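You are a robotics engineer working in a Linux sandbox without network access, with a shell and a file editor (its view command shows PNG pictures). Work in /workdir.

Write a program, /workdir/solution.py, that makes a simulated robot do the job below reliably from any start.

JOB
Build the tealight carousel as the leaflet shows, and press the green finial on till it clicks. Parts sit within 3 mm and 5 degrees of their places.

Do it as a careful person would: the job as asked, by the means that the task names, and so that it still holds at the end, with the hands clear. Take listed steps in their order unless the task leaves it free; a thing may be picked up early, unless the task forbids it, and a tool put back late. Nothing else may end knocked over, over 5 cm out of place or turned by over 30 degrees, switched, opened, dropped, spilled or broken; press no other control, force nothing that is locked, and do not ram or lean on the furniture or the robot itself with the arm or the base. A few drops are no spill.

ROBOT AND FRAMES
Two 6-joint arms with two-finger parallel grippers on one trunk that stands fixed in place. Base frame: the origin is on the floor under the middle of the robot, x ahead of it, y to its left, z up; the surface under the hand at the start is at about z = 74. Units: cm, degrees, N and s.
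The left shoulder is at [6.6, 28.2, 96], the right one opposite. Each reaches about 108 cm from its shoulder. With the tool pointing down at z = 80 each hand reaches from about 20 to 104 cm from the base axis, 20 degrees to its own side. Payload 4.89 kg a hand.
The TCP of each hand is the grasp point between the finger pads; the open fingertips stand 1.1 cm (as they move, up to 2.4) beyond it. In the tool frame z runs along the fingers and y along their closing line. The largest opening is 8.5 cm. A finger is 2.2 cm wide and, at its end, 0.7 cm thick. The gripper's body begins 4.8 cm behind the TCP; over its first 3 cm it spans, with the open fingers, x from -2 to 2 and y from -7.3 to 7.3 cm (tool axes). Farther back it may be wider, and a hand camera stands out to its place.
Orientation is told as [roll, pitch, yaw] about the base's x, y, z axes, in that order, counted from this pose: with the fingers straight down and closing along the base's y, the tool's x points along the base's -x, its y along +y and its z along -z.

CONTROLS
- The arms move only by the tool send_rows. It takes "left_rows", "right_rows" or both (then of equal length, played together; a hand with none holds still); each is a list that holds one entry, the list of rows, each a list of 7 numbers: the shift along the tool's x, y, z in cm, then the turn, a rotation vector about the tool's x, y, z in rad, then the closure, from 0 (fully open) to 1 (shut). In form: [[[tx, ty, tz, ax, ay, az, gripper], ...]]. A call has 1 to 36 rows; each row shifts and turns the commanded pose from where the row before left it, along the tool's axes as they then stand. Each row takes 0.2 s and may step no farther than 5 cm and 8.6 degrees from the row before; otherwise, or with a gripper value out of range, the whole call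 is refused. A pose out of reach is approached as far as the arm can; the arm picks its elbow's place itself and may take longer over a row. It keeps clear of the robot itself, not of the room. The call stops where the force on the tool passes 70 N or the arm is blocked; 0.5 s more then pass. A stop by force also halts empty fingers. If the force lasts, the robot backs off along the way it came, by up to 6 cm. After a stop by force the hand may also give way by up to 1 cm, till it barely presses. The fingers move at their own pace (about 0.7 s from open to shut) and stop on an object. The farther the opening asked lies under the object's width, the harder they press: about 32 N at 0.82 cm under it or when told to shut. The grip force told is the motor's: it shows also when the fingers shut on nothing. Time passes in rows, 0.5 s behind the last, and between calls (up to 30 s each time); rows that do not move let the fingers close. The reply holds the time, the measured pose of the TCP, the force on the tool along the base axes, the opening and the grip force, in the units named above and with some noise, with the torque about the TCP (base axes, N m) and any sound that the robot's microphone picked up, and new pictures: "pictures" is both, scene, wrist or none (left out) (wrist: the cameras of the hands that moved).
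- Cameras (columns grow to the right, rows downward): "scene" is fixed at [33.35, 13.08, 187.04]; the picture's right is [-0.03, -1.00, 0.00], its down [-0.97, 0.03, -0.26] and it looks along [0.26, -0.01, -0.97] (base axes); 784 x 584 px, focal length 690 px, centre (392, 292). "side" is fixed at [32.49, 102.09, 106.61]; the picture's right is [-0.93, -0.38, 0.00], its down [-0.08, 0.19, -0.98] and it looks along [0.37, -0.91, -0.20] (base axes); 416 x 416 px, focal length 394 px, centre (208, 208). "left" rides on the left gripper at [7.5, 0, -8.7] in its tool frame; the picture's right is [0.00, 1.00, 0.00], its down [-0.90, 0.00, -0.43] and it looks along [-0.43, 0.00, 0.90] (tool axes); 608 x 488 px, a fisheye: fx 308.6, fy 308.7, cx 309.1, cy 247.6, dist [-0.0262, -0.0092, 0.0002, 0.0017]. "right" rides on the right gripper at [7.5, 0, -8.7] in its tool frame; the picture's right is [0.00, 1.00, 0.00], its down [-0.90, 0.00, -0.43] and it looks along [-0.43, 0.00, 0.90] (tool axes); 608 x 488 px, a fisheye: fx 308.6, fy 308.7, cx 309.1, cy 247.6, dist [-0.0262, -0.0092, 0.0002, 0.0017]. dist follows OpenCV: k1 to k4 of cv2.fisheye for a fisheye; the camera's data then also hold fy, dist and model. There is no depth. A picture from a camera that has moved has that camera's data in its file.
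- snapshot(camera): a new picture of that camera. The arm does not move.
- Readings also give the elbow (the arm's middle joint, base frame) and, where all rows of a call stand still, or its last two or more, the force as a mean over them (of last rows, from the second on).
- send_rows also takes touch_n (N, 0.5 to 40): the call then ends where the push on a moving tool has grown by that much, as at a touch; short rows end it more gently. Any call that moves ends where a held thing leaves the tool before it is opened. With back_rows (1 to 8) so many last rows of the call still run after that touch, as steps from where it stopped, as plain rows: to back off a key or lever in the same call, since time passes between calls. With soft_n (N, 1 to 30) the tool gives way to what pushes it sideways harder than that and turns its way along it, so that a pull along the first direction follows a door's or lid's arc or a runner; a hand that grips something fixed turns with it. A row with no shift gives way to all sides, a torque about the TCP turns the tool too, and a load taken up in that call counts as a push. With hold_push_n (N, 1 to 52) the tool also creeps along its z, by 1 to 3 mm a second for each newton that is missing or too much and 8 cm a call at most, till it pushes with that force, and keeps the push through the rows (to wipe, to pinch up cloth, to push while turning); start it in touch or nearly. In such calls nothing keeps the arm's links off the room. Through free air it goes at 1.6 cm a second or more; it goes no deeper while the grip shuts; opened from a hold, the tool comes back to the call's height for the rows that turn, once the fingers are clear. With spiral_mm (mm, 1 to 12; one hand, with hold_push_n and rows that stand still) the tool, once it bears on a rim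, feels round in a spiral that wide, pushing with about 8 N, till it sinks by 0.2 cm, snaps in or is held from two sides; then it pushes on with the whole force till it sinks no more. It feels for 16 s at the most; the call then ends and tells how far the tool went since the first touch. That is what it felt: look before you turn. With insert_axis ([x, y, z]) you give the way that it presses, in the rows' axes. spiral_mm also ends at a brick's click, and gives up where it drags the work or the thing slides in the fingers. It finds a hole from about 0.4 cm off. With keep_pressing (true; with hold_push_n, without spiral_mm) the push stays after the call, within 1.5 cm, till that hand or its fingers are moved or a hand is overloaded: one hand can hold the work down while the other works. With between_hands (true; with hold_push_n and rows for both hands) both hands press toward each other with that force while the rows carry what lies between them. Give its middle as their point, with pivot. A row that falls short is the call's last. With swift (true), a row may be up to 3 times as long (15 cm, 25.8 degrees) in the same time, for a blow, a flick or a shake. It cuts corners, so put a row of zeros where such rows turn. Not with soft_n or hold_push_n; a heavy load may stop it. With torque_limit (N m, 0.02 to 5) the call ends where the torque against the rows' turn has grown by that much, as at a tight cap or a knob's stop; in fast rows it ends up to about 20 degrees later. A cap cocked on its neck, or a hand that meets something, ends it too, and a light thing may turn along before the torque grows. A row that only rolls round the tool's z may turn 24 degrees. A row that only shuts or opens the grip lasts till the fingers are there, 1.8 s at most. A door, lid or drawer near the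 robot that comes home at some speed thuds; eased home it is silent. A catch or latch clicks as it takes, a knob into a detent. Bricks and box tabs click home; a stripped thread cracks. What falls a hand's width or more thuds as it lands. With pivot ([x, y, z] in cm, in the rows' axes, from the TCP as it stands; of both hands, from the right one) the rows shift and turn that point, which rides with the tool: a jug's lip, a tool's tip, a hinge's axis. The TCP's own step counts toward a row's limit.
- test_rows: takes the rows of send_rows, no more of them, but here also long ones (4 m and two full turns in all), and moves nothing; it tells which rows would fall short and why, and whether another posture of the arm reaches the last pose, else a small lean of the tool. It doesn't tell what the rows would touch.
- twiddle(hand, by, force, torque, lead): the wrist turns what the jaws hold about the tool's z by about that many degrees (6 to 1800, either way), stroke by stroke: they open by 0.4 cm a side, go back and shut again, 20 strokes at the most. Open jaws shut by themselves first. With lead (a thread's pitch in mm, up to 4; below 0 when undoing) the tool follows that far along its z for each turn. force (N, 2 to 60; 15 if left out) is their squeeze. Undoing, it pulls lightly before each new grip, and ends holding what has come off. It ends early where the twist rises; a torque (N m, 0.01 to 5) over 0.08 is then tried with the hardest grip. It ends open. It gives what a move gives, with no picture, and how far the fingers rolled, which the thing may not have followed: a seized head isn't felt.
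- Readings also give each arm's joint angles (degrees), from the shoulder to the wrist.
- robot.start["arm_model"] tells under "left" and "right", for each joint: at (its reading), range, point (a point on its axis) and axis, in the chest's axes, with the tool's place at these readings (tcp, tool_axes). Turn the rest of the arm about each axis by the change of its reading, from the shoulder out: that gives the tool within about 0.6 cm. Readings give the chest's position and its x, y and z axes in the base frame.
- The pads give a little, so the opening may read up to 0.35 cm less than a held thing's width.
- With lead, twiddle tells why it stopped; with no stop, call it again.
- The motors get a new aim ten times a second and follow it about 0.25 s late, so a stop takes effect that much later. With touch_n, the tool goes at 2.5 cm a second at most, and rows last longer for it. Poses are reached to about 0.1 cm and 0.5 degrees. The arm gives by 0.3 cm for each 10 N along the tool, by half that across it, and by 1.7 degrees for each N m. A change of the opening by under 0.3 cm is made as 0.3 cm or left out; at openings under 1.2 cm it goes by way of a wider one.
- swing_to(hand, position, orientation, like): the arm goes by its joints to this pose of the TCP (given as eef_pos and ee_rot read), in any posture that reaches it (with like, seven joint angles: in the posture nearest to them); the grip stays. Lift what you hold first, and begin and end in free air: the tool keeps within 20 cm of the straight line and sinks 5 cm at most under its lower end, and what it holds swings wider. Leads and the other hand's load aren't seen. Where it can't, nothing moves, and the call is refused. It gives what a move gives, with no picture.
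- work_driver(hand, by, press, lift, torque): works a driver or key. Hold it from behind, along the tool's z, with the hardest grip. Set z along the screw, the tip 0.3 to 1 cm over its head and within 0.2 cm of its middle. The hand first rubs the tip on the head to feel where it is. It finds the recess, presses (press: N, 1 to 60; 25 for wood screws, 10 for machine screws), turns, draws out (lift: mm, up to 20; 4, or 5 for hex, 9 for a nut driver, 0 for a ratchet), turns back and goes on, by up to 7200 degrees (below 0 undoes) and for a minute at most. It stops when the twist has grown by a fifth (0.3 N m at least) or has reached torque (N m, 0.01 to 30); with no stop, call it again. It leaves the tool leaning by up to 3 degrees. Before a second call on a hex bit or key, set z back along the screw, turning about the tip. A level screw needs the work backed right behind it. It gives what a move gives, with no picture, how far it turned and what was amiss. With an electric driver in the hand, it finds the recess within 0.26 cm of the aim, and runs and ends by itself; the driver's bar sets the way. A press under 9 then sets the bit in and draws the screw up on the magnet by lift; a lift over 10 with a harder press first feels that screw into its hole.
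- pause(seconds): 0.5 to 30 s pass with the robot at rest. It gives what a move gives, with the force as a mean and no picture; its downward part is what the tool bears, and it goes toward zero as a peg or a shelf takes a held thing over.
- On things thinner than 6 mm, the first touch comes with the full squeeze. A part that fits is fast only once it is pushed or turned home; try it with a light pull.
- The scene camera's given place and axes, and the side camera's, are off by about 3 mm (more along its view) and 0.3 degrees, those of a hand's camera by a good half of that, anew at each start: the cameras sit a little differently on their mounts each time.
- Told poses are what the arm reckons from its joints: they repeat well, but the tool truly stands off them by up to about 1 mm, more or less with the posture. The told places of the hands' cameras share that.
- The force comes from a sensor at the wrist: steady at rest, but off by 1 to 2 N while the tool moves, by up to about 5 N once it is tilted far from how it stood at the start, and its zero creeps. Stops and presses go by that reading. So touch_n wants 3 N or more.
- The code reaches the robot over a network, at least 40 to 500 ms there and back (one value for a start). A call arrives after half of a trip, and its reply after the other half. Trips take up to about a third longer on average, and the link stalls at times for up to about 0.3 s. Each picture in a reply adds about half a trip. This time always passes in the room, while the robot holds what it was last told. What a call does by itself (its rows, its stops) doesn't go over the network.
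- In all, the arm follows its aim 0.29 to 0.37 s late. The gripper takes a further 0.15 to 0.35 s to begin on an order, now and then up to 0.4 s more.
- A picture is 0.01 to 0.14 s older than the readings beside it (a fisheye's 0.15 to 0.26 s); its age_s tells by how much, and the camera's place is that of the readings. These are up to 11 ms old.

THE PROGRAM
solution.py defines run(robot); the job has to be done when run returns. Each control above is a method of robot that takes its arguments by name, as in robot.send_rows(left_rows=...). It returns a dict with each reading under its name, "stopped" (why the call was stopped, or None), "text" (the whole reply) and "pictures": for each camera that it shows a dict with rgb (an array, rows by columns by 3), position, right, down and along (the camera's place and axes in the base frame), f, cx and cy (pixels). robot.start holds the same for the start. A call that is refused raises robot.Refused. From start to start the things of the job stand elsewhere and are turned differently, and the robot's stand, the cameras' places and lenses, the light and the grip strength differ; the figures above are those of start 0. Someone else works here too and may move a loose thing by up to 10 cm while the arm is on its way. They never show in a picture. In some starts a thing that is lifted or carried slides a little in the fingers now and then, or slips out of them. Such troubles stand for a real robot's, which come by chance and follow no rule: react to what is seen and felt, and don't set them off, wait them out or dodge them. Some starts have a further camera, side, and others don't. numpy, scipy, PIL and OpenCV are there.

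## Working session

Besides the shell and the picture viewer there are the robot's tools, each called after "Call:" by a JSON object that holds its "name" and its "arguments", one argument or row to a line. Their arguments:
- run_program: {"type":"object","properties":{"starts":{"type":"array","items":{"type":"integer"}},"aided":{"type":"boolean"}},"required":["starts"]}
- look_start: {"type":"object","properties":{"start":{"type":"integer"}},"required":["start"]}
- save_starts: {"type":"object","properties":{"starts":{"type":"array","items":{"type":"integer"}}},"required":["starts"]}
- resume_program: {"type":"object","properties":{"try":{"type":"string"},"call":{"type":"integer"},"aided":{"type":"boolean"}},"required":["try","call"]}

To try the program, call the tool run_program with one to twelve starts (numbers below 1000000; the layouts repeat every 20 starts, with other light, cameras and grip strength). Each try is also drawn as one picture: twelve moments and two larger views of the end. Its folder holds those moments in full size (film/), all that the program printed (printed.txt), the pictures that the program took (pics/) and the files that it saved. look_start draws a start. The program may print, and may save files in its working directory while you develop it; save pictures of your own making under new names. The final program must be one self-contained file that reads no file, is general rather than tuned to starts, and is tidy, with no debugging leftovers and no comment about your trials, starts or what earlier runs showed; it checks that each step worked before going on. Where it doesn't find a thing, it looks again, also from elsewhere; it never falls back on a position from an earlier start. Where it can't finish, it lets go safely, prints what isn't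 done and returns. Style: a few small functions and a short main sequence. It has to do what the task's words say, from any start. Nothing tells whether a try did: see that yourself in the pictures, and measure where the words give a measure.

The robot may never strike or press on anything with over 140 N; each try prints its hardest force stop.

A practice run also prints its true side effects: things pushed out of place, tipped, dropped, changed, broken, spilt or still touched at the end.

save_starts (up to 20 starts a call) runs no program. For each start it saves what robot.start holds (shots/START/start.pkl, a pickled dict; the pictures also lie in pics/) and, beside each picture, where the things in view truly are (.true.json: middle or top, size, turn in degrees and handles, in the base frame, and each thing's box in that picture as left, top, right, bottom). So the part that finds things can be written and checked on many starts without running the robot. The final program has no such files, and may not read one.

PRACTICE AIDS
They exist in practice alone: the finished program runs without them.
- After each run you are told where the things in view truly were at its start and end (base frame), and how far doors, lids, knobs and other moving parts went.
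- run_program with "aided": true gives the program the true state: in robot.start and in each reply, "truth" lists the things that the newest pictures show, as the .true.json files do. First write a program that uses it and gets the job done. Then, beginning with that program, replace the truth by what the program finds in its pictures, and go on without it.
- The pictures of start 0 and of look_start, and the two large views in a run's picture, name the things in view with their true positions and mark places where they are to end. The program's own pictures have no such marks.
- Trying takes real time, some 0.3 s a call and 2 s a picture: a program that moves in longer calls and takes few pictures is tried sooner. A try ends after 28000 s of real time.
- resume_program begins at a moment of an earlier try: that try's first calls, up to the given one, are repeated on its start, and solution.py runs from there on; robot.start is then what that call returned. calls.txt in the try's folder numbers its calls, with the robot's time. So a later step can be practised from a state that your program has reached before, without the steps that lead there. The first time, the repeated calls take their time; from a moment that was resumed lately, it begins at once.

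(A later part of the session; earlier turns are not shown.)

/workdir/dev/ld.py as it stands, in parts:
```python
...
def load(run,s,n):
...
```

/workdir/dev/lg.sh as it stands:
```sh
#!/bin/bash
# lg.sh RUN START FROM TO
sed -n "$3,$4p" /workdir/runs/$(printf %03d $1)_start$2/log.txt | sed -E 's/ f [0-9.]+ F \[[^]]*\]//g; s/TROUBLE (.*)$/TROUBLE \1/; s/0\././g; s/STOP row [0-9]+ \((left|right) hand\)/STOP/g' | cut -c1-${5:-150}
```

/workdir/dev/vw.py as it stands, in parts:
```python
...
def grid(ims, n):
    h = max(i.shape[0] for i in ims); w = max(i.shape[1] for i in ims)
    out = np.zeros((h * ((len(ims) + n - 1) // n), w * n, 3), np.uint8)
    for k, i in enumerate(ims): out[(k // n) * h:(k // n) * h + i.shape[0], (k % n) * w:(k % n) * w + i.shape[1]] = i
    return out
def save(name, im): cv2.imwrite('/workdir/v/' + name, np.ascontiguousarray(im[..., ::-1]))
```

Call:
{"name": "run_program", "arguments": {
  "starts": [6,9,7,8,11,12]
}}

```text
start 6: the program ran to its end; ended at 443 s after 213 calls; force stops 0; side effects: none; picture: runs/012_start6/film.png
truly, at the start (base frame, cm): carousel base middle [69.1, 15.9, 76.0], turned -93.0 degrees; tealight middle [54.4, 11.7, 75.1], turned -178.0 degrees; tealight middle [43.3, 12.0, 75.1], turned -81.0 degrees; tealight middle [60.2, 34.2, 75.1], turned 119.0 degrees; tealight middle [49.7, 35.5, 75.1], turned 75.0 degrees; green mast middle [69.0, 37.1, 80.3], turned 91.0 degrees; brass spindle middle [83.9, 8.2, 77.5], turned -72.0 degrees; red hub middle [46.9, 2.1, 75.3], turned 71.0 degrees; wooden vane middle [47.7, -9.3, 75.1], turned 11.0 degrees; wooden vane middle [84.1, -9.5, 75.1], turned -91.0 degrees; wooden vane middle [58.6, -9.7, 75.1], turned 124.0 degrees; wooden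 vane middle [61.0, -24.1, 75.2], turned -75.0 degrees; wooden vane middle [63.9, -37.2, 75.1], turned -154.0 degrees; wooden vane middle [73.0, -26.0, 76.5], turned 0.0 degrees; green finial middle [52.9, -20.6, 74.9], turned 130.0 degrees; vane holder middle [67.2, -14.5, 75.4], turned -90.0 degrees
truly, at the end (base frame, cm): carousel base middle [64.2, 52.8, 75.3], turned -65.0 degrees; tealight middle [58.9, 8.1, 75.1], turned -56.0 degrees; tealight middle [63.7, 32.9, 75.1], turned -47.0 degrees; tealight middle [47.1, 20.0, 75.1], turned 63.0 degrees; tealight middle [71.0, 12.0, 75.1], turned 67.0 degrees; green mast middle [78.4, 60.4, 75.1], turned -147.0 degrees; brass spindle middle [83.9, 8.2, 77.5], turned -72.0 degrees; red hub middle [46.9, 2.1, 75.3], turned 71.0 degrees; wooden vane middle [47.7, -9.3, 75.1], turned 11.0 degrees; wooden vane middle [84.1, -9.5, 75.1], turned -91.0 degrees; wooden vane middle [58.6, -9.7, 75.1], turned 124.0 degrees; wooden vane middle [61.0, -24.1, 75.2], turned -75.0 degrees; wooden vane middle [63.9, -37.2, 75.1], turned -154.0 degrees; wooden vane middle [73.0, -26.0, 76.5], turned 0.0 degrees; green finial middle [52.9, -20.6, 74.9], turned 130.0 degrees; pink tablet middle [36.9, -52.0, 79.0], turned -90.0 degrees
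Trouble: the base is not where it was.
Trouble: the right hand has no free way.
Trouble: the base is not where it was.
Trouble: the base is not where it was.
Trouble: the base is not where it was.
Trouble: the base is not where it was.
Trouble: the base is not where it was.
Trouble: the base is not where it was.
Trouble: the base is not where it was.
Trouble: the base is not where it was.
Trouble: the tealight slipped out of the left hand.
Not done: 4 x tealight, 1 x mast, 1 x spindle, 1 x hub, 6 x vane, 1 x finial, the finial's click

start 9: the program ran to its end; ended at 1136 s after 555 calls; force stops 0; side effects: none; picture: runs/012_start9/film.png
truly, at the start (base frame, cm): carousel base middle [76.5, 8.4, 76.0], turned -82.0 degrees; tealight middle [70.1, 47.1, 75.1], turned -111.0 degrees; tealight middle [62.3, 30.6, 75.1], turned -128.0 degrees; tealight middle [61.2, 12.1, 75.1], turned -133.0 degrees; tealight middle [56.1, 19.2, 75.1], turned -27.0 degrees; green mast middle [74.6, 35.5, 80.3], turned 79.0 degrees; brass spindle middle [74.4, 24.1, 77.5], turned 63.0 degrees; red hub middle [54.8, -5.0, 75.3], turned 133.0 degrees; wooden vane middle [46.1, 13.3, 75.1], turned 155.0 degrees; wooden vane middle [85.7, -16.8, 75.1], turned -153.0 degrees; wooden vane middle [57.5, -37.7, 75.1], turned -20.0 degrees; wooden vane middle [58.1, -20.4, 75.1], turned -48.0 degrees; wooden vane middle [60.7, -31.7, 75.1], turned 143.0 degrees; wooden vane middle [86.0, -30.8, 75.1], turned -120.0 degrees; green finial middle [91.5, -6.6, 74.9], turned -86.0 degrees; vane holder middle [72.2, -19.5, 75.4], turned -90.0 degrees
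truly, at the end (base frame, cm): carousel base middle [76.5, 8.4, 76.0], turned -82.0 degrees; tealight middle [72.6, 3.1, 76.9], turned -147.0 degrees; tealight middle [81.8, 4.4, 76.9], turned -147.0 degrees; tealight middle [71.2, 12.3, 76.9], turned -125.0 degrees; tealight middle [80.4, 13.6, 76.9], turned -35.0 degrees; green mast middle [76.5, 8.4, 81.5], turned 52.0 degrees; brass spindle middle [76.5, 8.4, 89.0], turned 59.0 degrees; red hub middle [76.5, 8.5, 90.0], turned 157.0 degrees; wooden vane middle [82.5, 5.9, 91.0], turned -23.0 degrees; wooden vane middle [77.3, 2.1, 91.0], turned -83.0 degrees; wooden vane middle [70.6, 11.0, 91.0], turned 157.0 degrees; wooden vane middle [71.4, 4.6, 91.0], turned -143.0 degrees; wooden vane middle [75.8, 14.9, 91.0], turned 97.0 degrees; wooden vane middle [81.7, 12.3, 91.0], turned 37.0 degrees; green finial middle [76.5, 8.4, 93.1], turned 143.0 degrees; pink tablet middle [41.9, -57.0, 79.0], turned -90.0 degrees
The carousel is built, and the finial has clicked on.

start 7: the program ran to its end; ended at 1029 s after 569 calls; force stops 0; side effects: none; picture: runs/012_start7/film.png
truly, at the start (base frame, cm): carousel base middle [60.0, 10.6, 76.0], turned -81.0 degrees; tealight middle [75.9, 3.0, 75.1], turned 93.0 degrees; tealight middle [80.3, 39.8, 75.1], turned -99.0 degrees; tealight middle [65.4, 37.1, 75.1], turned -30.0 degrees; tealight middle [39.3, 28.7, 75.1], turned -9.0 degrees; green mast middle [76.4, 27.8, 80.3], turned 82.0 degrees; brass spindle middle [66.4, 30.5, 77.5], turned -164.0 degrees; red hub middle [57.3, -7.2, 75.3], turned -177.0 degrees; wooden vane middle [62.1, -19.2, 75.1], turned -121.0 degrees; wooden vane middle [61.0, -33.9, 75.1], turned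 -119.0 degrees; wooden vane middle [86.1, -15.7, 75.1], turned 11.0 degrees; wooden vane middle [43.4, -15.2, 75.1], turned 156.0 degrees; wooden vane middle [74.5, -25.1, 76.5], turned 2.0 degrees; wooden vane middle [71.3, -37.1, 75.1], turned 173.0 degrees; green finial middle [77.2, -9.4, 74.9], turned 23.0 degrees; vane holder middle [68.5, -18.4, 75.4], turned -88.0 degrees
truly, at the end (base frame, cm): carousel base middle [60.0, 10.6, 76.0], turned -81.0 degrees; tealight middle [65.3, 6.7, 76.9], turned 87.0 degrees; tealight middle [56.2, 5.2, 76.9], turned -115.0 degrees; tealight middle [63.9, 15.9, 76.9], turned -52.0 degrees; tealight middle [54.7, 14.5, 76.9], turned -17.0 degrees; green mast middle [60.0, 10.6, 81.5], turned 36.0 degrees; brass spindle middle [60.0, 10.6, 89.0], turned -178.0 degrees; red hub middle [60.1, 10.6, 90.0], turned -171.0 degrees; wooden vane middle [66.4, 11.5, 91.0], turned 9.0 degrees; wooden vane middle [56.0, 15.6, 91.0], turned 129.0 degrees; wooden vane middle [62.4, 16.6, 91.0], turned 69.0 degrees; wooden vane middle [57.7, 4.6, 91.0], turned -111.0 degrees; wooden vane middle [64.1, 5.5, 91.0], turned -51.0 degrees; wooden vane middle [53.7, 9.6, 91.0], turned -171.0 degrees; green finial middle [60.0, 10.6, 93.1], turned -67.0 degrees; pink tablet middle [36.9, -57.0, 79.0], turned -90.0 degrees
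Trouble: the tealight is not where it was.
Trouble: the mast is not where it was.
The carousel is built, and the finial has clicked on.

start 8: the program ran to its end; ended at 1030 s after 530 calls; force stops 0; side effects: none; picture: runs/012_start8/film.png
truly, at the start (base frame, cm): carousel base middle [67.5, 15.6, 76.0], turned -93.0 degrees; tealight middle [62.4, 52.8, 75.1], turned -159.0 degrees; tealight middle [47.0, 30.4, 75.1], turned -72.0 degrees; tealight middle [56.3, 42.1, 75.1], turned -103.0 degrees; tealight middle [54.4, 33.5, 75.1], turned -13.0 degrees; green mast middle [74.2, 41.3, 80.3], turned 60.0 degrees; brass spindle middle [48.3, 18.6, 77.5], turned 11.0 degrees; red hub middle [88.8, -13.3, 75.3], turned -19.0 degrees; wooden vane middle [70.1, -2.7, 75.1], turned 106.0 degrees; wooden vane middle [86.4, 6.9, 75.1], turned 41.0 degrees; wooden vane middle [71.2, -12.2, 76.5], turned 0.0 degrees; wooden vane middle [74.0, -27.0, 75.1], turned -81.0 degrees; wooden vane middle [48.7, -4.2, 75.1], turned 79.0 degrees; wooden vane middle [51.7, -16.2, 75.1], turned 137.0 degrees; green finial middle [49.0, 11.7, 74.9], turned -117.0 degrees; vane holder middle [65.3, -14.5, 75.4], turned -90.0 degrees
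truly, at the end (base frame, cm): carousel base middle [67.5, 15.6, 76.0], turned -93.0 degrees; tealight middle [72.0, 10.7, 76.9], turned 158.0 degrees; tealight middle [72.4, 20.0, 76.9], turned -87.0 degrees; tealight middle [62.6, 11.1, 76.9], turned -137.0 degrees; tealight middle [63.1, 20.5, 76.9], turned -28.0 degrees; green mast middle [67.5, 15.6, 81.5], turned 45.0 degrees; brass spindle middle [67.5, 15.6, 89.0], turned 8.0 degrees; red hub middle [67.6, 15.6, 90.0], turned 28.0 degrees; wooden vane middle [67.8, 22.0, 91.0], turned 88.0 degrees; wooden vane middle [73.2, 18.6, 91.0], turned 28.0 degrees; wooden vane middle [73.0, 12.2, 91.0], turned -32.0 degrees; wooden vane middle [61.9, 12.5, 91.0], turned -152.0 degrees; wooden vane middle [67.3, 9.1, 91.0], turned -92.0 degrees; wooden vane middle [62.1, 19.0, 91.0], turned 148.0 degrees; green finial middle [67.5, 15.6, 93.1], turned 132.0 degrees; pink tablet middle [36.9, -52.0, 79.0], turned -90.0 degrees
The carousel is built, and the finial has clicked on.

start 11: the program ran to its end; ended at 2114 s after 895 calls; force stops 0; side effects: none; picture: runs/012_start11/film.png
truly, at the start (base frame, cm): carousel base middle [66.3, 18.7, 76.0], turned -87.0 degrees; tealight middle [64.6, 51.8, 75.1], turned -115.0 degrees; tealight middle [40.8, 18.3, 75.1], turned -157.0 degrees; tealight middle [53.5, 3.8, 75.1], turned 126.0 degrees; tealight middle [37.6, 38.1, 75.1], turned 167.0 degrees; green mast middle [67.9, 40.7, 80.3], turned 81.0 degrees; brass spindle middle [58.4, 34.7, 77.5], turned -171.0 degrees; red hub middle [47.1, 31.1, 75.3], turned -89.0 degrees; wooden vane middle [39.9, 1.0, 75.1], turned 14.0 degrees; wooden vane middle [69.0, -0.7, 76.5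], turned 6.0 degrees; wooden vane middle [51.0, -21.4, 75.1], turned -106.0 degrees; wooden vane middle [84.9, -17.0, 75.1], turned -9.0 degrees; wooden vane middle [64.7, -33.7, 75.1], turned 164.0 degrees; wooden vane middle [56.5, -27.3, 75.1], turned -102.0 degrees; green finial middle [88.6, 14.9, 74.9], turned -51.0 degrees; vane holder middle [63.9, -8.2, 75.4], turned -84.0 degrees
truly, at the end (base frame, cm): carousel base middle [66.3, 18.7, 76.0], turned -87.0 degrees; tealight middle [61.3, 23.1, 76.9], turned -165.0 degrees; tealight middle [71.2, 14.3, 76.9], turned -159.0 degrees; tealight middle [61.9, 13.7, 76.9], turned 146.0 degrees; tealight middle [70.7, 23.6, 76.9], turned 153.0 degrees; green mast middle [66.3, 18.7, 81.5], turned 63.0 degrees; brass spindle middle [66.3, 18.7, 89.0], turned 179.0 degrees; red hub middle [66.3, 18.7, 90.0], turned -118.0 degrees; wooden vane middle [59.9, 18.6, 91.0], turned -178.0 degrees; wooden vane middle [72.8, 18.9, 91.0], turned 2.0 degrees; wooden vane middle [63.2, 13.1, 91.0], turned -118.0 degrees; wooden vane middle [69.7, 13.2, 91.0], turned -58.0 degrees; wooden vane middle [62.9, 24.2, 91.0], turned 122.0 degrees; wooden vane middle [69.4, 24.4, 91.0], turned 62.0 degrees; green finial middle [88.6, 14.9, 74.9], turned -51.0 degrees; pink tablet middle [31.9, -47.0, 79.0], turned -90.0 degrees
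Trouble: the tealight slipped out of the left hand.
Trouble: the tealight slipped out of the left hand.
Trouble: the hub slipped out of the left hand.
Trouble: the vane slipped out of the right hand.
Trouble: the tealight does not sit right.
Trouble: the vane slipped out of the right hand.
Trouble: the left hand has no free way.
Trouble: the tealight does not sit right.
Trouble: the tealight cannot be reached.
Trouble: the tealight cannot be reached.
Trouble: the tealight does not sit right.
Trouble: the tealight cannot be reached.
Trouble: the tealight cannot be reached.
Trouble: the tealight cannot be reached.
Trouble: the tealight cannot be reached.
Trouble: the left hand has no free way.
Trouble: the tealight does not sit right.
Trouble: the tealight cannot be reached.
Trouble: the tealight cannot be reached.
Trouble: the tealight cannot be reached.
Not done: 2 x tealight, 1 x finial, the finial's click

start 12: the program ran to its end; ended at 1113 s after 567 calls; force stops 0; side effects: none; picture: runs/012_start12/film.png
truly, at the start (base frame, cm): carousel base middle [61.7, 8.5, 76.0], turned -165.0 degrees; tealight middle [38.8, 37.3, 75.1], turned 110.0 degrees; tealight middle [58.7, 26.1, 75.1], turned 170.0 degrees; tealight middle [41.1, 24.8, 75.1], turned -15.0 degrees; tealight middle [55.8, 44.4, 75.1], turned -109.0 degrees; green mast middle [69.7, 32.3, 80.3], turned 91.0 degrees; brass spindle middle [80.5, 2.0, 77.5], turned -157.0 degrees; red hub middle [39.5, 8.2, 75.3], turned -160.0 degrees; wooden vane middle [67.5, -12.5, 75.1], turned -98.0 degrees; wooden vane middle [87.9, -9.2, 75.1], turned -45.0 degrees; wooden vane middle [42.2, -28.6, 75.1], turned -137.0 degrees; wooden vane middle [35.3, -4.9, 75.1],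 turned -110.0 degrees; wooden vane middle [84.7, -21.2, 75.1], turned -79.0 degrees; wooden vane middle [73.4, -29.2, 75.1], turned 4.0 degrees; green finial middle [52.5, -22.5, 74.9], turned 148.0 degrees; leaflet middle [85.6, 44.7, 87.3], turned -94.0 degrees
truly, at the end (base frame, cm): carousel base middle [61.7, 8.5, 76.0], turned -165.0 degrees; tealight middle [58.4, 2.8, 76.9], turned 80.0 degrees; tealight middle [65.0, 14.2, 76.9], turned 155.0 degrees; tealight middle [56.0, 11.8, 76.9], turned -28.0 degrees; tealight middle [67.4, 5.1, 76.9], turned -137.0 degrees; green mast middle [61.7, 8.5, 81.5], turned 65.0 degrees; brass spindle middle [61.7, 8.5, 89.0], turned -159.0 degrees; red hub middle [61.7, 8.5, 90.0], turned -134.0 degrees; wooden vane middle [55.5, 10.0, 91.0], turned 166.0 degrees; wooden vane middle [68.0, 7.0, 91.0], turned -14.0 degrees; wooden vane middle [60.0, 14.7, 91.0], turned 106.0 degrees; wooden vane middle [63.5, 2.3, 91.0], turned -74.0 degrees; wooden vane middle [57.3, 3.8, 91.0], turned -134.0 degrees; wooden vane middle [66.2, 13.1, 91.0], turned 46.0 degrees; green finial middle [61.7, 8.5, 93.1], turned 115.0 degrees; pink tablet middle [31.9, -57.0, 79.0], turned -90.0 degrees
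Trouble: the mast is not where it was.
The carousel is built, and the finial has clicked on.
```

```bash
cd /workdir/dev; ./lg.sh 12 6 1 48 135
```

```text
1 moved []
2 survey {}
3 locate base .93 (69.11 15.92 74.00) yaw 87.5 tilt .1
4 install tealight 0 t=23.5
5 locate tealight .95 (54.36 11.72 73.98) yaw -1.9 tilt .1
6 pick .9 left w 3.8 final True tilt 0 in-part 0 at [54. 12. 74.]
7 measure tealight .85 (54.36 11.72 74.07) yaw -1.9 tilt .5 d [-.01  .01  .09]
8 taken left t=4.3 gap 3.8 err -.06 .01 -.08 | -.1 -.1 -.4
9 measure base .18 (69.05 15.91 74.03) yaw 88.0 tilt .3 d [-.05 -.02  .01]
10 TROUBLE left t=47.0 gap 3.8 at [67.  8. 83.] right t=1.0 gap 8.52 at [ 33. -58. 106.] the base is not where it was  
11 moved [('base', array([69.1, 15.9, 76. ])), ('block', array([69.1, 34.3, 75.3])), ('mast', array([69. , 37.2, 79.8]))]
12 survey {}
13 TROUBLE left t=47.0 gap 3.8 at [67.  8. 83.] right t=1.0 gap 8.52 at [ 33. -58. 106.] the right hand has no free way  
14 down left t=64.6 gap 3.8 STOP: touch  
15 install tealight 0 t=68.2
16 locate tealight .95 (6.18 34.19 74.12) yaw .6 tilt .4
17 pick 1.0 left w 3.8 final True tilt 10 in-part 10 at [6. 34. 74.]
18 measure tealight .93 (6.18 34.24 74.14) yaw -.4 tilt .6 d [-.01  .05  .02]
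19 taken left t=84.9 gap 3.76 err -.00 -.11 .10 | .2 .0 -.1
20 measure base .11 (72.16 23.21 74.00) yaw 88.0 tilt .1 d [ .16 -.08 -.  ]
21 TROUBLE left t=92.6 gap 3.76 at [8. 15. 83.] right t=1.0 gap 8.52 at [ 33. -58. 106.] the base is not where it was  
22 down left t=102.2 gap 3.76 
23 install tealight 0 t=105.8
24 moved [('base', array([72. , 23.3, 76. ])), ('block', array([75.3, 37.6, 75.3]))]
25 survey {}
26 locate base .54 (7.82 33.78 74.00) yaw 1.3 tilt .1
27 locate tealight .93 (49.65 35.49 74.08) yaw -.6 tilt .2
28 pick 1.0 left w 3.8 final True tilt 0 in-part 0 at [5. 35. 74.]
29 measure tealight .84 (49.63 35.49 74.12) yaw .2 tilt .5 d [-.03  .01  .04]
30 taken left t=136.9 gap 3.8 err .00 -.07 .05 | -.1 .3 .1
31 measure base .20 (71.15 32.94 74.00) yaw 99.9 tilt .2 d [ .08 -.03 -.  ]
32 TROUBLE left t=144.3 gap 3.76 at [7. 35. 83.] right t=1.0 gap 8.52 at [ 33. -58. 106.] the base is not where it was  
33 moved [('block', array([75.9, 44.8, 75.3]))]
34 survey {}
35 down left t=155.0 gap 3.76 
36 install tealight 0 t=158.9
37 moved [('base', array([71.1, 33. , 76. ]))]
38 survey {}
39 locate base .55 (68.26 42.19 73.98) yaw 23.2 tilt .5
40 locate tealight .93 (43.32 12.05 74.02) yaw .7 tilt .0
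41 pick 1.2 left w 3.8 final True tilt 0 in-part 0 at [43. 12. 74.]
42 measure tealight .84 (43.32 12.07 74.09) yaw 1.0 tilt .4 d [-.    .02  .07]
43 taken left t=191.8 gap 3.8 err .01 -.02 .02 | .2 .3 -.0
44 measure base .16 (68.99 4.78 74.01) yaw 10.9 tilt .0 d [.09 .07 .  ]
45 TROUBLE left t=20.8 gap 3.8 at [77. 46. 83.] right t=1.0 gap 8.52 at [ 33. -58. 106.] the base is not where it was  
46 moved [('base', array([68.9, 4.7, 76. ]))]
47 survey {}
48 locate base .60 (66.02 49.73 74.00) yaw 21.0 tilt .3
```

View /workdir/runs/012_start6/film.png

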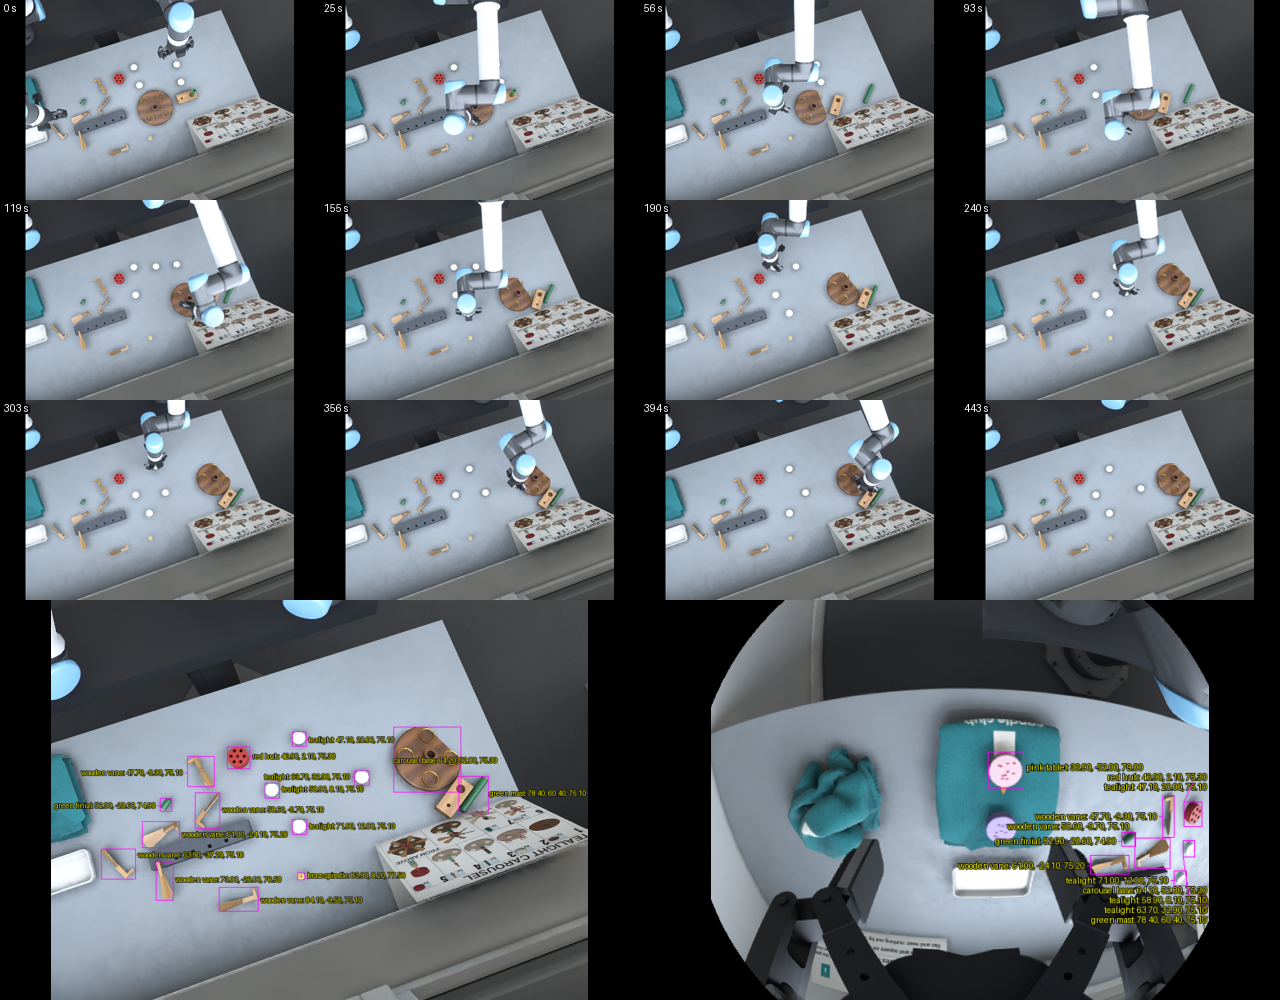

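```bash
cd /workdir/dev; sed -i 's/s\/0\\.\/.\/g/s\/([ (-])0\\.\/\\1.\/g/' lg.sh; cat lg.sh | tail -1 | cut -c1-200; head -30 ../runs/012_start6/calls.txt | tr '\n' ';'; python - <<'EOF'
from ld import *
import vw
ims=[]
for n in (5,7,9,16,18,20):
    c,v,h=load(12,6,n); ims.append(v.lens['rgb'])
vw.save('a.png',cv2.resize(vw.grid(ims,3),None,fx=.8,fy=.8,interpolation=cv2.INTER_AREA))
EOF
```

```text
sed -n "$3,$4p" /workdir/runs/$(printf %03d $1)_start$2/log.txt | sed -E 's/ f [0-9.]+ F \[[^]]*\]//g; s/TROUBLE (.*)$/TROUBLE \1/; s/([ (-])0\./\1./g; s/STOP row [0-9]+ \((left|right) hand\)/STOP/g' 
1 1.0 s snapshot;2 1.7 s test_rows;3 5.3 s send_rows;4 5.8 s test_rows;5 10.0 s send_rows;6 10.4 s snapshot;7 16.5 s test_rows;8 22.1 s send_rows;9 23.5 s send_rows;10 25.0 s snapshot;11 26.0 s test_rows;12 28.4 s send_rows;13 29.8 s send_rows;14 30.6 s test_rows;15 32.9 s send_rows;16 34.3 s send_rows;17 35.8 s send_rows;18 38.6 s send_rows;19 40.3 s send_rows;20 42.8 s send_rows;21 43.2 s test_rows;22 45.5 s send_rows;23 47.0 s send_rows;24 48.4 s snapshot;25 49.3 s snapshot;26 56.2 s snapshot;27 57.3 s test_rows;28 60.8 s send_rows;29 64.6 s send_rows;30 66.0 s send_rows;
```

View /workdir/v/a.png

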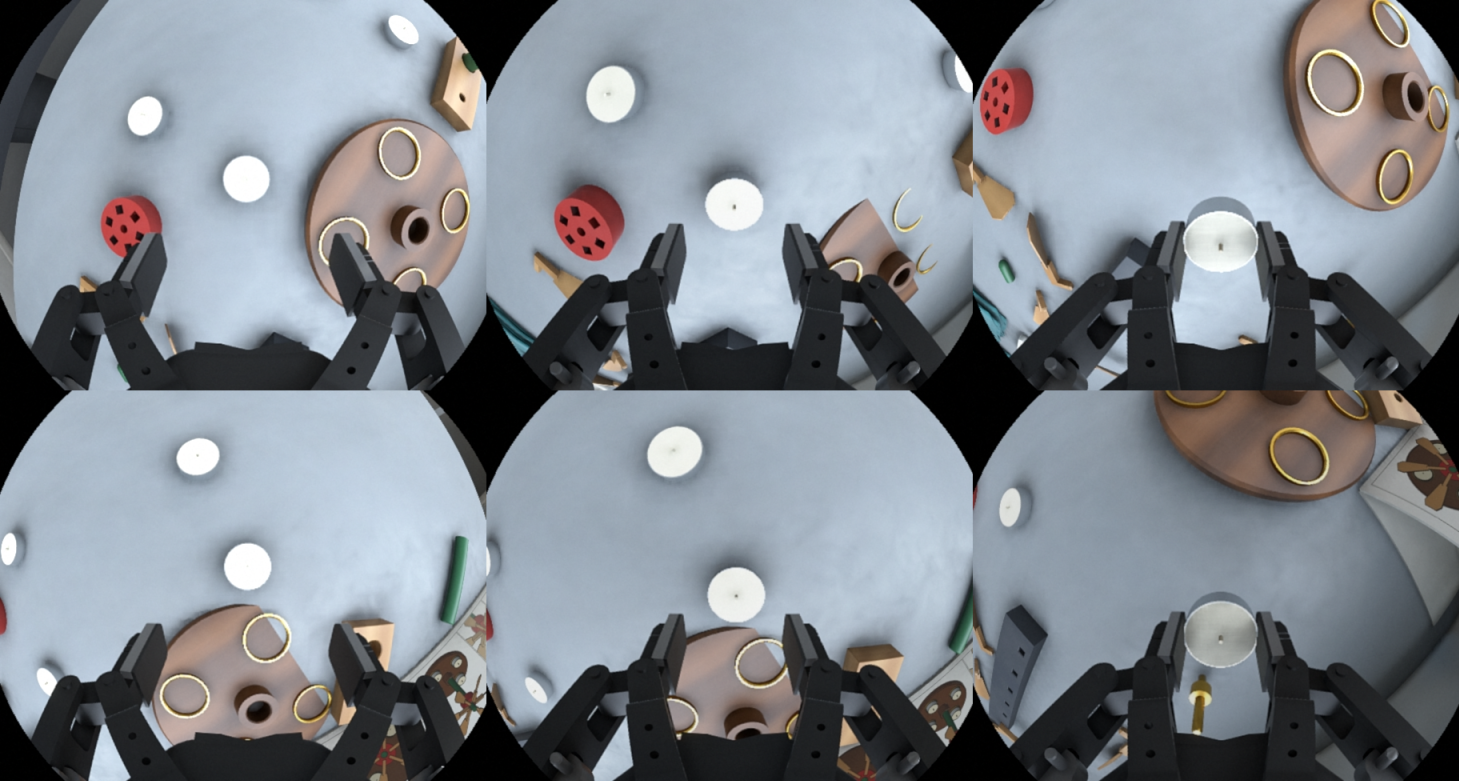

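```bash
cd /workdir; ls; ls dev; wc -l dev/p*.py; cat dev/p8_job.py
```

```text
dev
pics
runs
shots
solution.py
start0
v
__pycache__
base.py
build.py
dbg.py
ed.py
final.py
fitdev.py
fix0.pkl
ld.py
lg.sh
ov.py
p1_geometry.py
p2_robot.py
p3_parts.py
p4_vision.py
p5_find.py
p6_hand.py
p7_plan.py
p8_job.py
st.py
t1.py
t10.py
t11.py
t2.py
t3.py
t4.py
t5.py
t6.py
t7.py
t8.py
t9.py
tb.py
tp.py
tv.py
vw.py
  172 dev/p1_geometry.py
   95 dev/p2_robot.py
  140 dev/p3_parts.py
  203 dev/p4_vision.py
  144 dev/p5_find.py
  168 dev/p6_hand.py
  266 dev/p7_plan.py
  398 dev/p8_job.py
 1586 total
from p7_plan import *
from dbg import log


# ---------------------------------------------------------------- moving and looking

def travel(cell, hand, goal):
    hand.go(between(hand.tool, goal, 1.0) if near(hand.tool, goal, 1.5, 6) else plan_route(cell, hand, goal))


def park(cell, *hands):
    for hand in hands:
        if not hand.held and norm(hand.tool[:3, 3] - hand.home[:3, 3]) > 2:
            travel(cell, hand, hand.home)


def look_at(cell, point, distance=11.0, sights=(Z,)):
    plan = plan_view(cell, point, distance, np.array(sights))
    if not plan.hand:
        raise Trouble("no hand gets a view")
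    park(cell, cell.other(plan.hand))
    plan.hand.opening = OPEN
    travel(cell, plan.hand, plan.pose)
    return cell.look(plan.hand)


def locate(cell, thing, distance=11.0):
    """Finds a thing from close by, looking from two sides if it does not simply rest on the table."""
    kind, others = thing.kind, [other for other in cell.things if not other.stands_on(thing)]
    views = [look_at(cell, thing.middle, distance)]
    fit = identify(views, kind, resting_poses(kind, thing.middle), 3, others)
    log("locate", views[0], fit, kind)
    if fit.score < (0.62 if kind is MAST else 0.75) and kind in STEPS:
        views.append(look_at(cell, thing.middle, distance, circle(1, 1.1, 8)))
        point = likeliest_point(views, kind, others, thing.middle)
        fit = identify(views, kind, tumbled_poses(kind, point), kind.shape.radius, others)
        log("tumbled", views, fit, kind)
    if fit.score < 0.55:
        return False
    cell.relocate(thing, turned_like(kind, fit.pose, thing.pose))
    for other in cell.loose():
        if other.kind is not LEAFLET and 0 < norm(other.middle - thing.middle) < other.kind.shape.radius + 11:
            fit = judge(views, other.kind, other.pose, pose(other.middle), (0.5, 0.5, 0.04, 0.5, 0.5, 3),
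                        cell.without(other), (10, 7, 4, 3, 2))
            if fit.score > 0.65:
                cell.relocate(other, fit.pose)
    return True


def turned_like(kind, T, before):
    """Of the poses that look like T, the one nearest to the pose before."""
    if kind not in SYMMETRY or min(T[2, 2], before[2, 2]) < 0.9:
        return T
    return T @ turn(Z, heading(before) - heading(T) - wrap(heading(before) - heading(T), SYMMETRY[kind]))


def survey(cell):
    """Checks the loose things in the fixed camera's picture, and searches it for those that have moved."""
    def moved():
        return [thing for thing in cell.loose() if not still_there(view, thing, cell.without(thing))]

    view = cell.overview()
    if len(cell.things) == sum(STOCK.values()) and not moved():
        return
    park(cell, *cell.hands)
    view, base = cell.overview(), cell.find(BASE)
    gone = moved()
    if not base:
        cell.wall, cell.cloth = find_wall(view), np.vstack([cell.cloth, find_cloth(view)])
    log("moved", None, [(thing.kind.name, thing.middle.round(1)) for thing in gone])
    cell.things = cell.without(*gone)
    for kind, count in STOCK.items():
        earlier = [thing for thing in gone if thing.kind is kind]
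        others = [thing for thing in cell.things if not any(thing.stands_on(old) for old in earlier)]
        found = search(view, kind, count - sum(thing.kind is kind for thing in cell.things), others)
        cell.things += found + earlier[len(found):]
        if kind is BASE and earlier and found:
            cell.things[-1] = base
            cell.relocate(base, turned_like(BASE, found[0].pose, base.pose))
    log("survey", view, cell.things)
    if not cell.find(BASE):
        raise Trouble("the base is not in sight")
    if base in (None, *gone):
        seen = cell.find(BASE).middle
        if locate(cell, cell.find(BASE), 14) and not base:
            cell.scene_error = pose(cell.find(BASE).middle - seen)
            for thing in cell.without(cell.find(BASE)):
                thing.pose = cell.scene_error @ thing.pose


def sightings(cell, kind):
    """Where loose parts of a kind seem to be: in the fixed camera's pictures, then in a hand's, all over the table."""
    for _ in range(3):
        survey(cell)
        loose = [thing for thing in cell.loose() if thing.kind is kind]
        yield from sorted(loose, key=lambda thing: 50 * thing.tries + norm(thing.middle - cell.find(BASE).middle))[:1]
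    spots = box(range(34, 95, 18), range(-40, 60, 22), [TABLE])
    for spot in spots[np.argsort(norm(spots - cell.find(BASE).middle))]:
        for part in search(look_at(cell, spot, 16), kind, 1, cell.things):
            cell.things.append(part)
            yield part


def seek(cell, kind):
    for part in sightings(cell, kind):
        if locate(cell, part):
            return part
        cell.things.remove(part)
    raise Trouble(f"no loose {kind.name} is in sight")


def measure(cell, view, thing, doubt):
    """Refines the pose of a thing that is where it is thought to be, give or take a little, unless it is hidden."""
    def refined(poses):
        return best(judge([view], kind, T, pose(T[:3, 3]), doubt, others) for T in poses)

    kind, others = thing.kind, cell.without(thing)
    if len(view.outline(kind.shape, thing.pose, others)[0]) < 40:
        return
    fit = refined(thing.pose @ turn(Z, yaw) for yaw in ((0, -2, 2) if kind is BASE else [0]))
    if fit.score < 0.72:
        poses = [thing.pose @ turn(Z, yaw) for yaw in (range(-24, 25, 6) if kind in SYMMETRY else [0])]
        other = refined(guess.pose for guess in match(view, view.evidence(kind, others), kind.marks, poses, 1.5))
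        fit = other if other.score > fit.score + 0.05 else fit
    log("measure", view, fit, thing.kind, thing.pose)
    if fit.score < 0.55:
        raise Trouble(f"the {kind.name} is not where it was")
    cell.relocate(thing, fit.pose)


def check_seating(cell, view, part):
    part.host = None
    measure(cell, view, part, (0.1, 0.1, 0.1, 1, 1, 8 if part.kind is HUB else 3))
    if not cell.settle(part):
        raise Trouble(f"the {part.kind.name} does not sit right")


def measure_held(cell, views, hand):
    part = hand.held
    fit = find_grip(views, hand, cell.without(part))
    log("held", views, fit, part.kind, part.pose, hand.tool)
    if fit.score < 0.45:
        raise Trouble(f"the {part.kind.name} does not show in the fingers")
    hand.hold(part, fit.pose, hand.width)


def look_from_beside(cell, hand, host):
    """The other hand's view of a held part, if it gets one, brought into line with the host under that part."""
    try:
        view = look_at(cell, hand.held.pose[:3, 3], 9, [side * hand.tool[:3, 1] + 0.7 * Z for side in (1, -1)])
    except Trouble as trouble:
        log("noside", None, trouble)
        return []
    fit = refine([view], host.kind.shape, host.pose, pose(host.middle), (0.12, 0.12, 0.12, 0.01, 0.01, 0.01), cell.without(host))
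    log("side", view, fit, host.kind, host.pose)
    if fit.score > 0.5:
        view.camera = host.pose @ inv(fit.pose) @ view.camera
    return [view]


# ---------------------------------------------------------------- handling

def pick(cell, part):
    part.tries += 1
    _, hand, grip, _ = plan = plan_pick(cell, part)
    if not hand:
        raise Trouble(f"the {part.kind.name} cannot be reached")
    log("pick", None, plan)
    park(cell, cell.other(hand))
    hand.opening = min(grip.width + WIDER, OPEN)
    travel(cell, hand, part.pose @ grip.tool @ shift(z=-HOVER))
    measure(cell, cell.look(hand), part, (0.5, 0.5, 0.03, 0.3, 0.3, 3))
    take(hand, part, grip)
    hand.move(shift(z=4) @ hand.tool, 0.6)
    return hand


def take(hand, part, grip):
    """Closes in on a part from just behind its grip, feeling the way, and shuts the fingers on it."""
    goal = part.pose @ grip.tool
    hand.move(goal @ shift(z=-HOVER + 1), 1.0)
    if not (hand.feel(goal, 0.4) or norm(hand.tool[:3, 3] - goal[:3, 3]) < 0.3) or not hand.squeeze(part.kind, grip.width):
        log("missed", None, hand)
        hand.set_opening(grip.width + WIDER)
        hand.move(hand.tool @ shift(z=-HOVER), 1.0)
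        raise Trouble(f"the {hand.name} hand did not get hold of the {part.kind.name}")
    log("taken", None, hand, goal)
    hand.hold(part, hand.tool @ inv(grip.tool), grip.width)


def let_go(hand, retreat):
    hand.held = None
    hand.set_opening(max(hand.width + RELEASE, 1.4))
    hand.move(retreat, 0.8)


def hand_over(cell, giver, plan):
    """Passes the part on, unless it has slid so far that the hands would meet."""
    part, taker = giver.held, plan.hand
    park(cell, taker)
    travel(cell, giver, plan.pose @ inv(giver.grip))
    view = cell.look(giver)
    taker.opening = min(plan.grip.width + WIDER, OPEN)
    travel(cell, taker, part.pose @ plan.grip.tool @ shift(z=-HOVER))
    measure_held(cell, [view, cell.look(taker)], giver)
    tools = backed(part.pose @ plan.grip.tool, 0, 1.5, 3.5)
    if strain(taker, tools[None]) < np.inf and clearance(obstacles(cell, part, [giver]), tools, taker.opening).min() > -0.1:
        take(taker, part, plan.grip)
        let_go(giver, giver.tool @ shift(z=-HOVER))
        park(cell, giver)


def set_down(cell, hand):
    park(cell, cell.other(hand))
    plan = plan_setting_down(cell, obstacles(cell, hand.held), hand, hand.actual_grip())
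    if not plan.hand:
        raise Trouble(f"there is no room to set the {hand.held.kind.name} down")
    goal = plan.pose @ inv(hand.grip)
    travel(cell, hand, shift(z=3) @ goal)
    hand.feel(shift(z=0.05) @ goal, 0.25)
    log("down", None, hand)
    let_go(hand, shift(z=HOVER) @ hand.tool)


def line_up(cell, hand):
    """Brings the held part over its seat and returns that seat, or None if the grip does not suit any.

    The host is measured from a little aside, where the part hides nothing, and again from just above.
    """
    part, step = hand.held, STEPS[hand.held.kind]
    host, seat, tree = cell.find(step.host), None, obstacles(cell, hand.held)
    for height, aside in ((3.5, 4.5), (1.5, 0)):
        seat = plan_placing(cell, tree, hand, part.kind, hand.actual_grip(), seat).pose
        if seat is None:
            return None
        over = seat @ shift(z=step.depth + height) @ inv(hand.grip)
        tools = np.array([pose(-share * aside * unit(over[:3, 0] * (1, 1, 0))) @ over for share in (1, 0.6, 0.3)])
        free = (clearance(tree, tools, hand.width, hand.side) > 0.5) & (strain(hand, tools[:, None]) < np.inf)
        travel(cell, hand, [*tools[free], over][0])
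        view = cell.look(hand)
        measure(cell, view, cell.find(BASE), (0.3, 0.3, 0.03, 0.05, 0.05, 3))
        if host.kind is not BASE:
            measure(cell, view, host, (0.1, 0.1, 0.03, 0.3, 0.3, 8))
        tree = obstacles(cell, part)
    measure_held(cell, [view, *look_from_beside(cell, hand, host)], hand)
    park(cell, cell.other(hand))
    return plan_placing(cell, tree, hand, part.kind, hand.actual_grip(), seat).pose


def square_rotor(cell, hand):
    """Turns the hub by the vane in it till it stands to the rings as in the leaflet; returns that turn."""
    hub = cell.find(HUB)
    drift = wrap(heading(hub.pose) - heading(cell.find(BASE).pose), 30)
    change = hub.pose @ turn(Z, -drift * (abs(drift) > 2)) @ inv(hub.pose)
    hand.move(change @ hand.tool, 0.2)
    cell.relocate(hub, change @ hub.pose)
    return change


def put_in(cell, hand):
    """Lowers the held part into its seat and lets go, unless it stops short; tells whether it is in."""
    part, step = hand.held, STEPS[hand.held.kind]
    park(cell, cell.other(hand))
    seat = line_up(cell, hand)
    if seat is None:
        return False

    def tool_at(height):
        return seat @ shift(z=height) @ inv(hand.grip)

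    travel(cell, hand, tool_at(step.depth + 1))
    hand.move(tool_at(step.depth + 0.35), 0.1)
    if hand.feel(tool_at(max(step.depth - 0.5, 0)), 0.08):
        hand.feel(tool_at(-0.5), 0.2)
    log("in", None, hand, inv(seat) @ part.pose)
    if (inv(seat) @ part.pose)[2, 3] > step.slack:
        hand.move(tool_at(step.depth + 2), 0.5)
        hand.whim += 0.3
        return False
    if part.kind is VANE:
        seat = square_rotor(cell, hand) @ seat
    let_go(hand, shift(z=HOVER) @ hand.tool)
    part.pose = seat
    check_seating(cell, cell.look(hand), part)
    log("seated", None, inv(seat) @ part.pose)
    return True


def install(cell, kind):
    """One go at one part: it is picked up, passed on or laid out anew as need be, and put in."""
    log("install", None, kind.name, len(cell.built(kind)))
    for _ in range(7):
        hand = next((hand for hand in cell.hands if hand.held), None)
        if not hand:
            part = seek(cell, kind)
            if cell.settle(part):
                return
            hand = pick(cell, part)
        tree, grip = obstacles(cell, hand.held), hand.actual_grip()
        if grip.final and plan_placing(cell, tree, hand, kind, grip).hand:
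            if put_in(cell, hand):
                return
            continue
        plan = plan_handover(cell, tree, hand, kind, grip, placing_costs(cell, tree, kind))
        log("handover", None, plan)
        if plan.cost < SETTING_DOWN + 1:
            hand_over(cell, hand, plan)
        else:
            set_down(cell, hand)
    raise Trouble(f"no good grip on the {kind.name}")


def press(cell, finial):
    """Presses the finial straight down with the shut fingertips, harder step by step, till it clicks."""
    _, hand, _, tool = plan_pressing(cell, apply(finial.pose, 3.4 * Z))
    if not hand:
        raise Trouble("no hand reaches the finial's top")
    park(cell, cell.other(hand))
    hand.opening = 0
    travel(cell, hand, shift(z=3) @ tool)
    hand.move(shift(z=0.8) @ tool, 0.4)
    idle = hand.force[2]
    hand.feel(shift(z=-0.6) @ tool, 0.1)
    down = 0.2 * unit(-Z - tool[2, 2] * tool[:3, 2])  # The arm gives twice as much along the tool as across it.
    for steps in range(1, 21):
        hand.follow([pose(down) @ hand.tool])
        log("press", None, hand, inv(tool) @ hand.tool, cell.clicked)
        if cell.clicked or hand.reply["stopped"] or hand.force[2] - idle > 54:
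            break
    hand.follow(between(hand.tool, pose(-steps * down) @ hand.tool, 0.4))
    hand.move(shift(z=3) @ tool, 0.6)
    log("pressed", None, hand, [h.sounds for h in cell.hands])
    if not cell.clicked:
        raise Trouble("the finial did not click")


def inspect(cell):
    """Looks the carousel over from above; a part that is not in its place counts as loose again."""
    parts = [part for kind in STEPS for part in cell.built(kind)]
    if not parts:
        return
    view = look_at(cell, np.r_[cell.find(BASE).middle[:2], parts[-1].middle[2]], 12)
    measure(cell, view, cell.find(BASE), (0.3, 0.3, 0.03, 0.05, 0.05, 3))
    for part in parts:
        shown = [len(view.outline(*part.figure, others)[0]) for others in (cell.without(part), ())]
        if shown[0] > 0.6 * shown[1] and not (part.kind is FINIAL and cell.clicked):
            check_seating(cell, view, part)


def empty_hands(cell):
    for hand in cell.hands:
        if hand.held:
            set_down(cell, hand)


# ---------------------------------------------------------------- the job

def build(cell):
    """Takes stock of what is done, and does the rest in the leaflet's order."""
    survey(cell)
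    empty_hands(cell)
    inspect(cell)
    for kind in STEPS:
        while len(cell.built(kind)) < STOCK[kind]:
            install(cell, kind)
            for hand in cell.hands:
                hand.whim = 0.0
    if not cell.clicked:
        press(cell, cell.find(FINIAL))
    inspect(cell)


def withdraw(cell):
    empty_hands(cell)
    park(cell, *cell.hands)


def persist(cell, work, tries):
    """Takes the work up again after each trouble, till there have been so many with no part put in between."""
    failures = Counter()
    while max(failures.values(), default=0) < tries:
        try:
            return work(cell)
        except (Trouble, cell.robot.Refused) as trouble:
            print(f"Trouble: {trouble}.")
            log("TROUBLE", None, trouble, *cell.hands)
            failures[sum(thing.host is not None for thing in cell.things)] += 1
            for hand in cell.hands:
                hand.whim += 0.4


def run(robot):
    cell = Cell(robot)
    persist(cell, build, 10)
    persist(cell, withdraw, 4)
    undone = [f"{STOCK[kind] - len(cell.built(kind))} x {kind.name}" for kind in STEPS if len(cell.built(kind)) < STOCK[kind]]
    undone += ["the finial's click"] * (not cell.clicked)
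    print("Not done: " + ", ".join(undone) if undone else "The carousel is built, and the finial has clicked on.")
```

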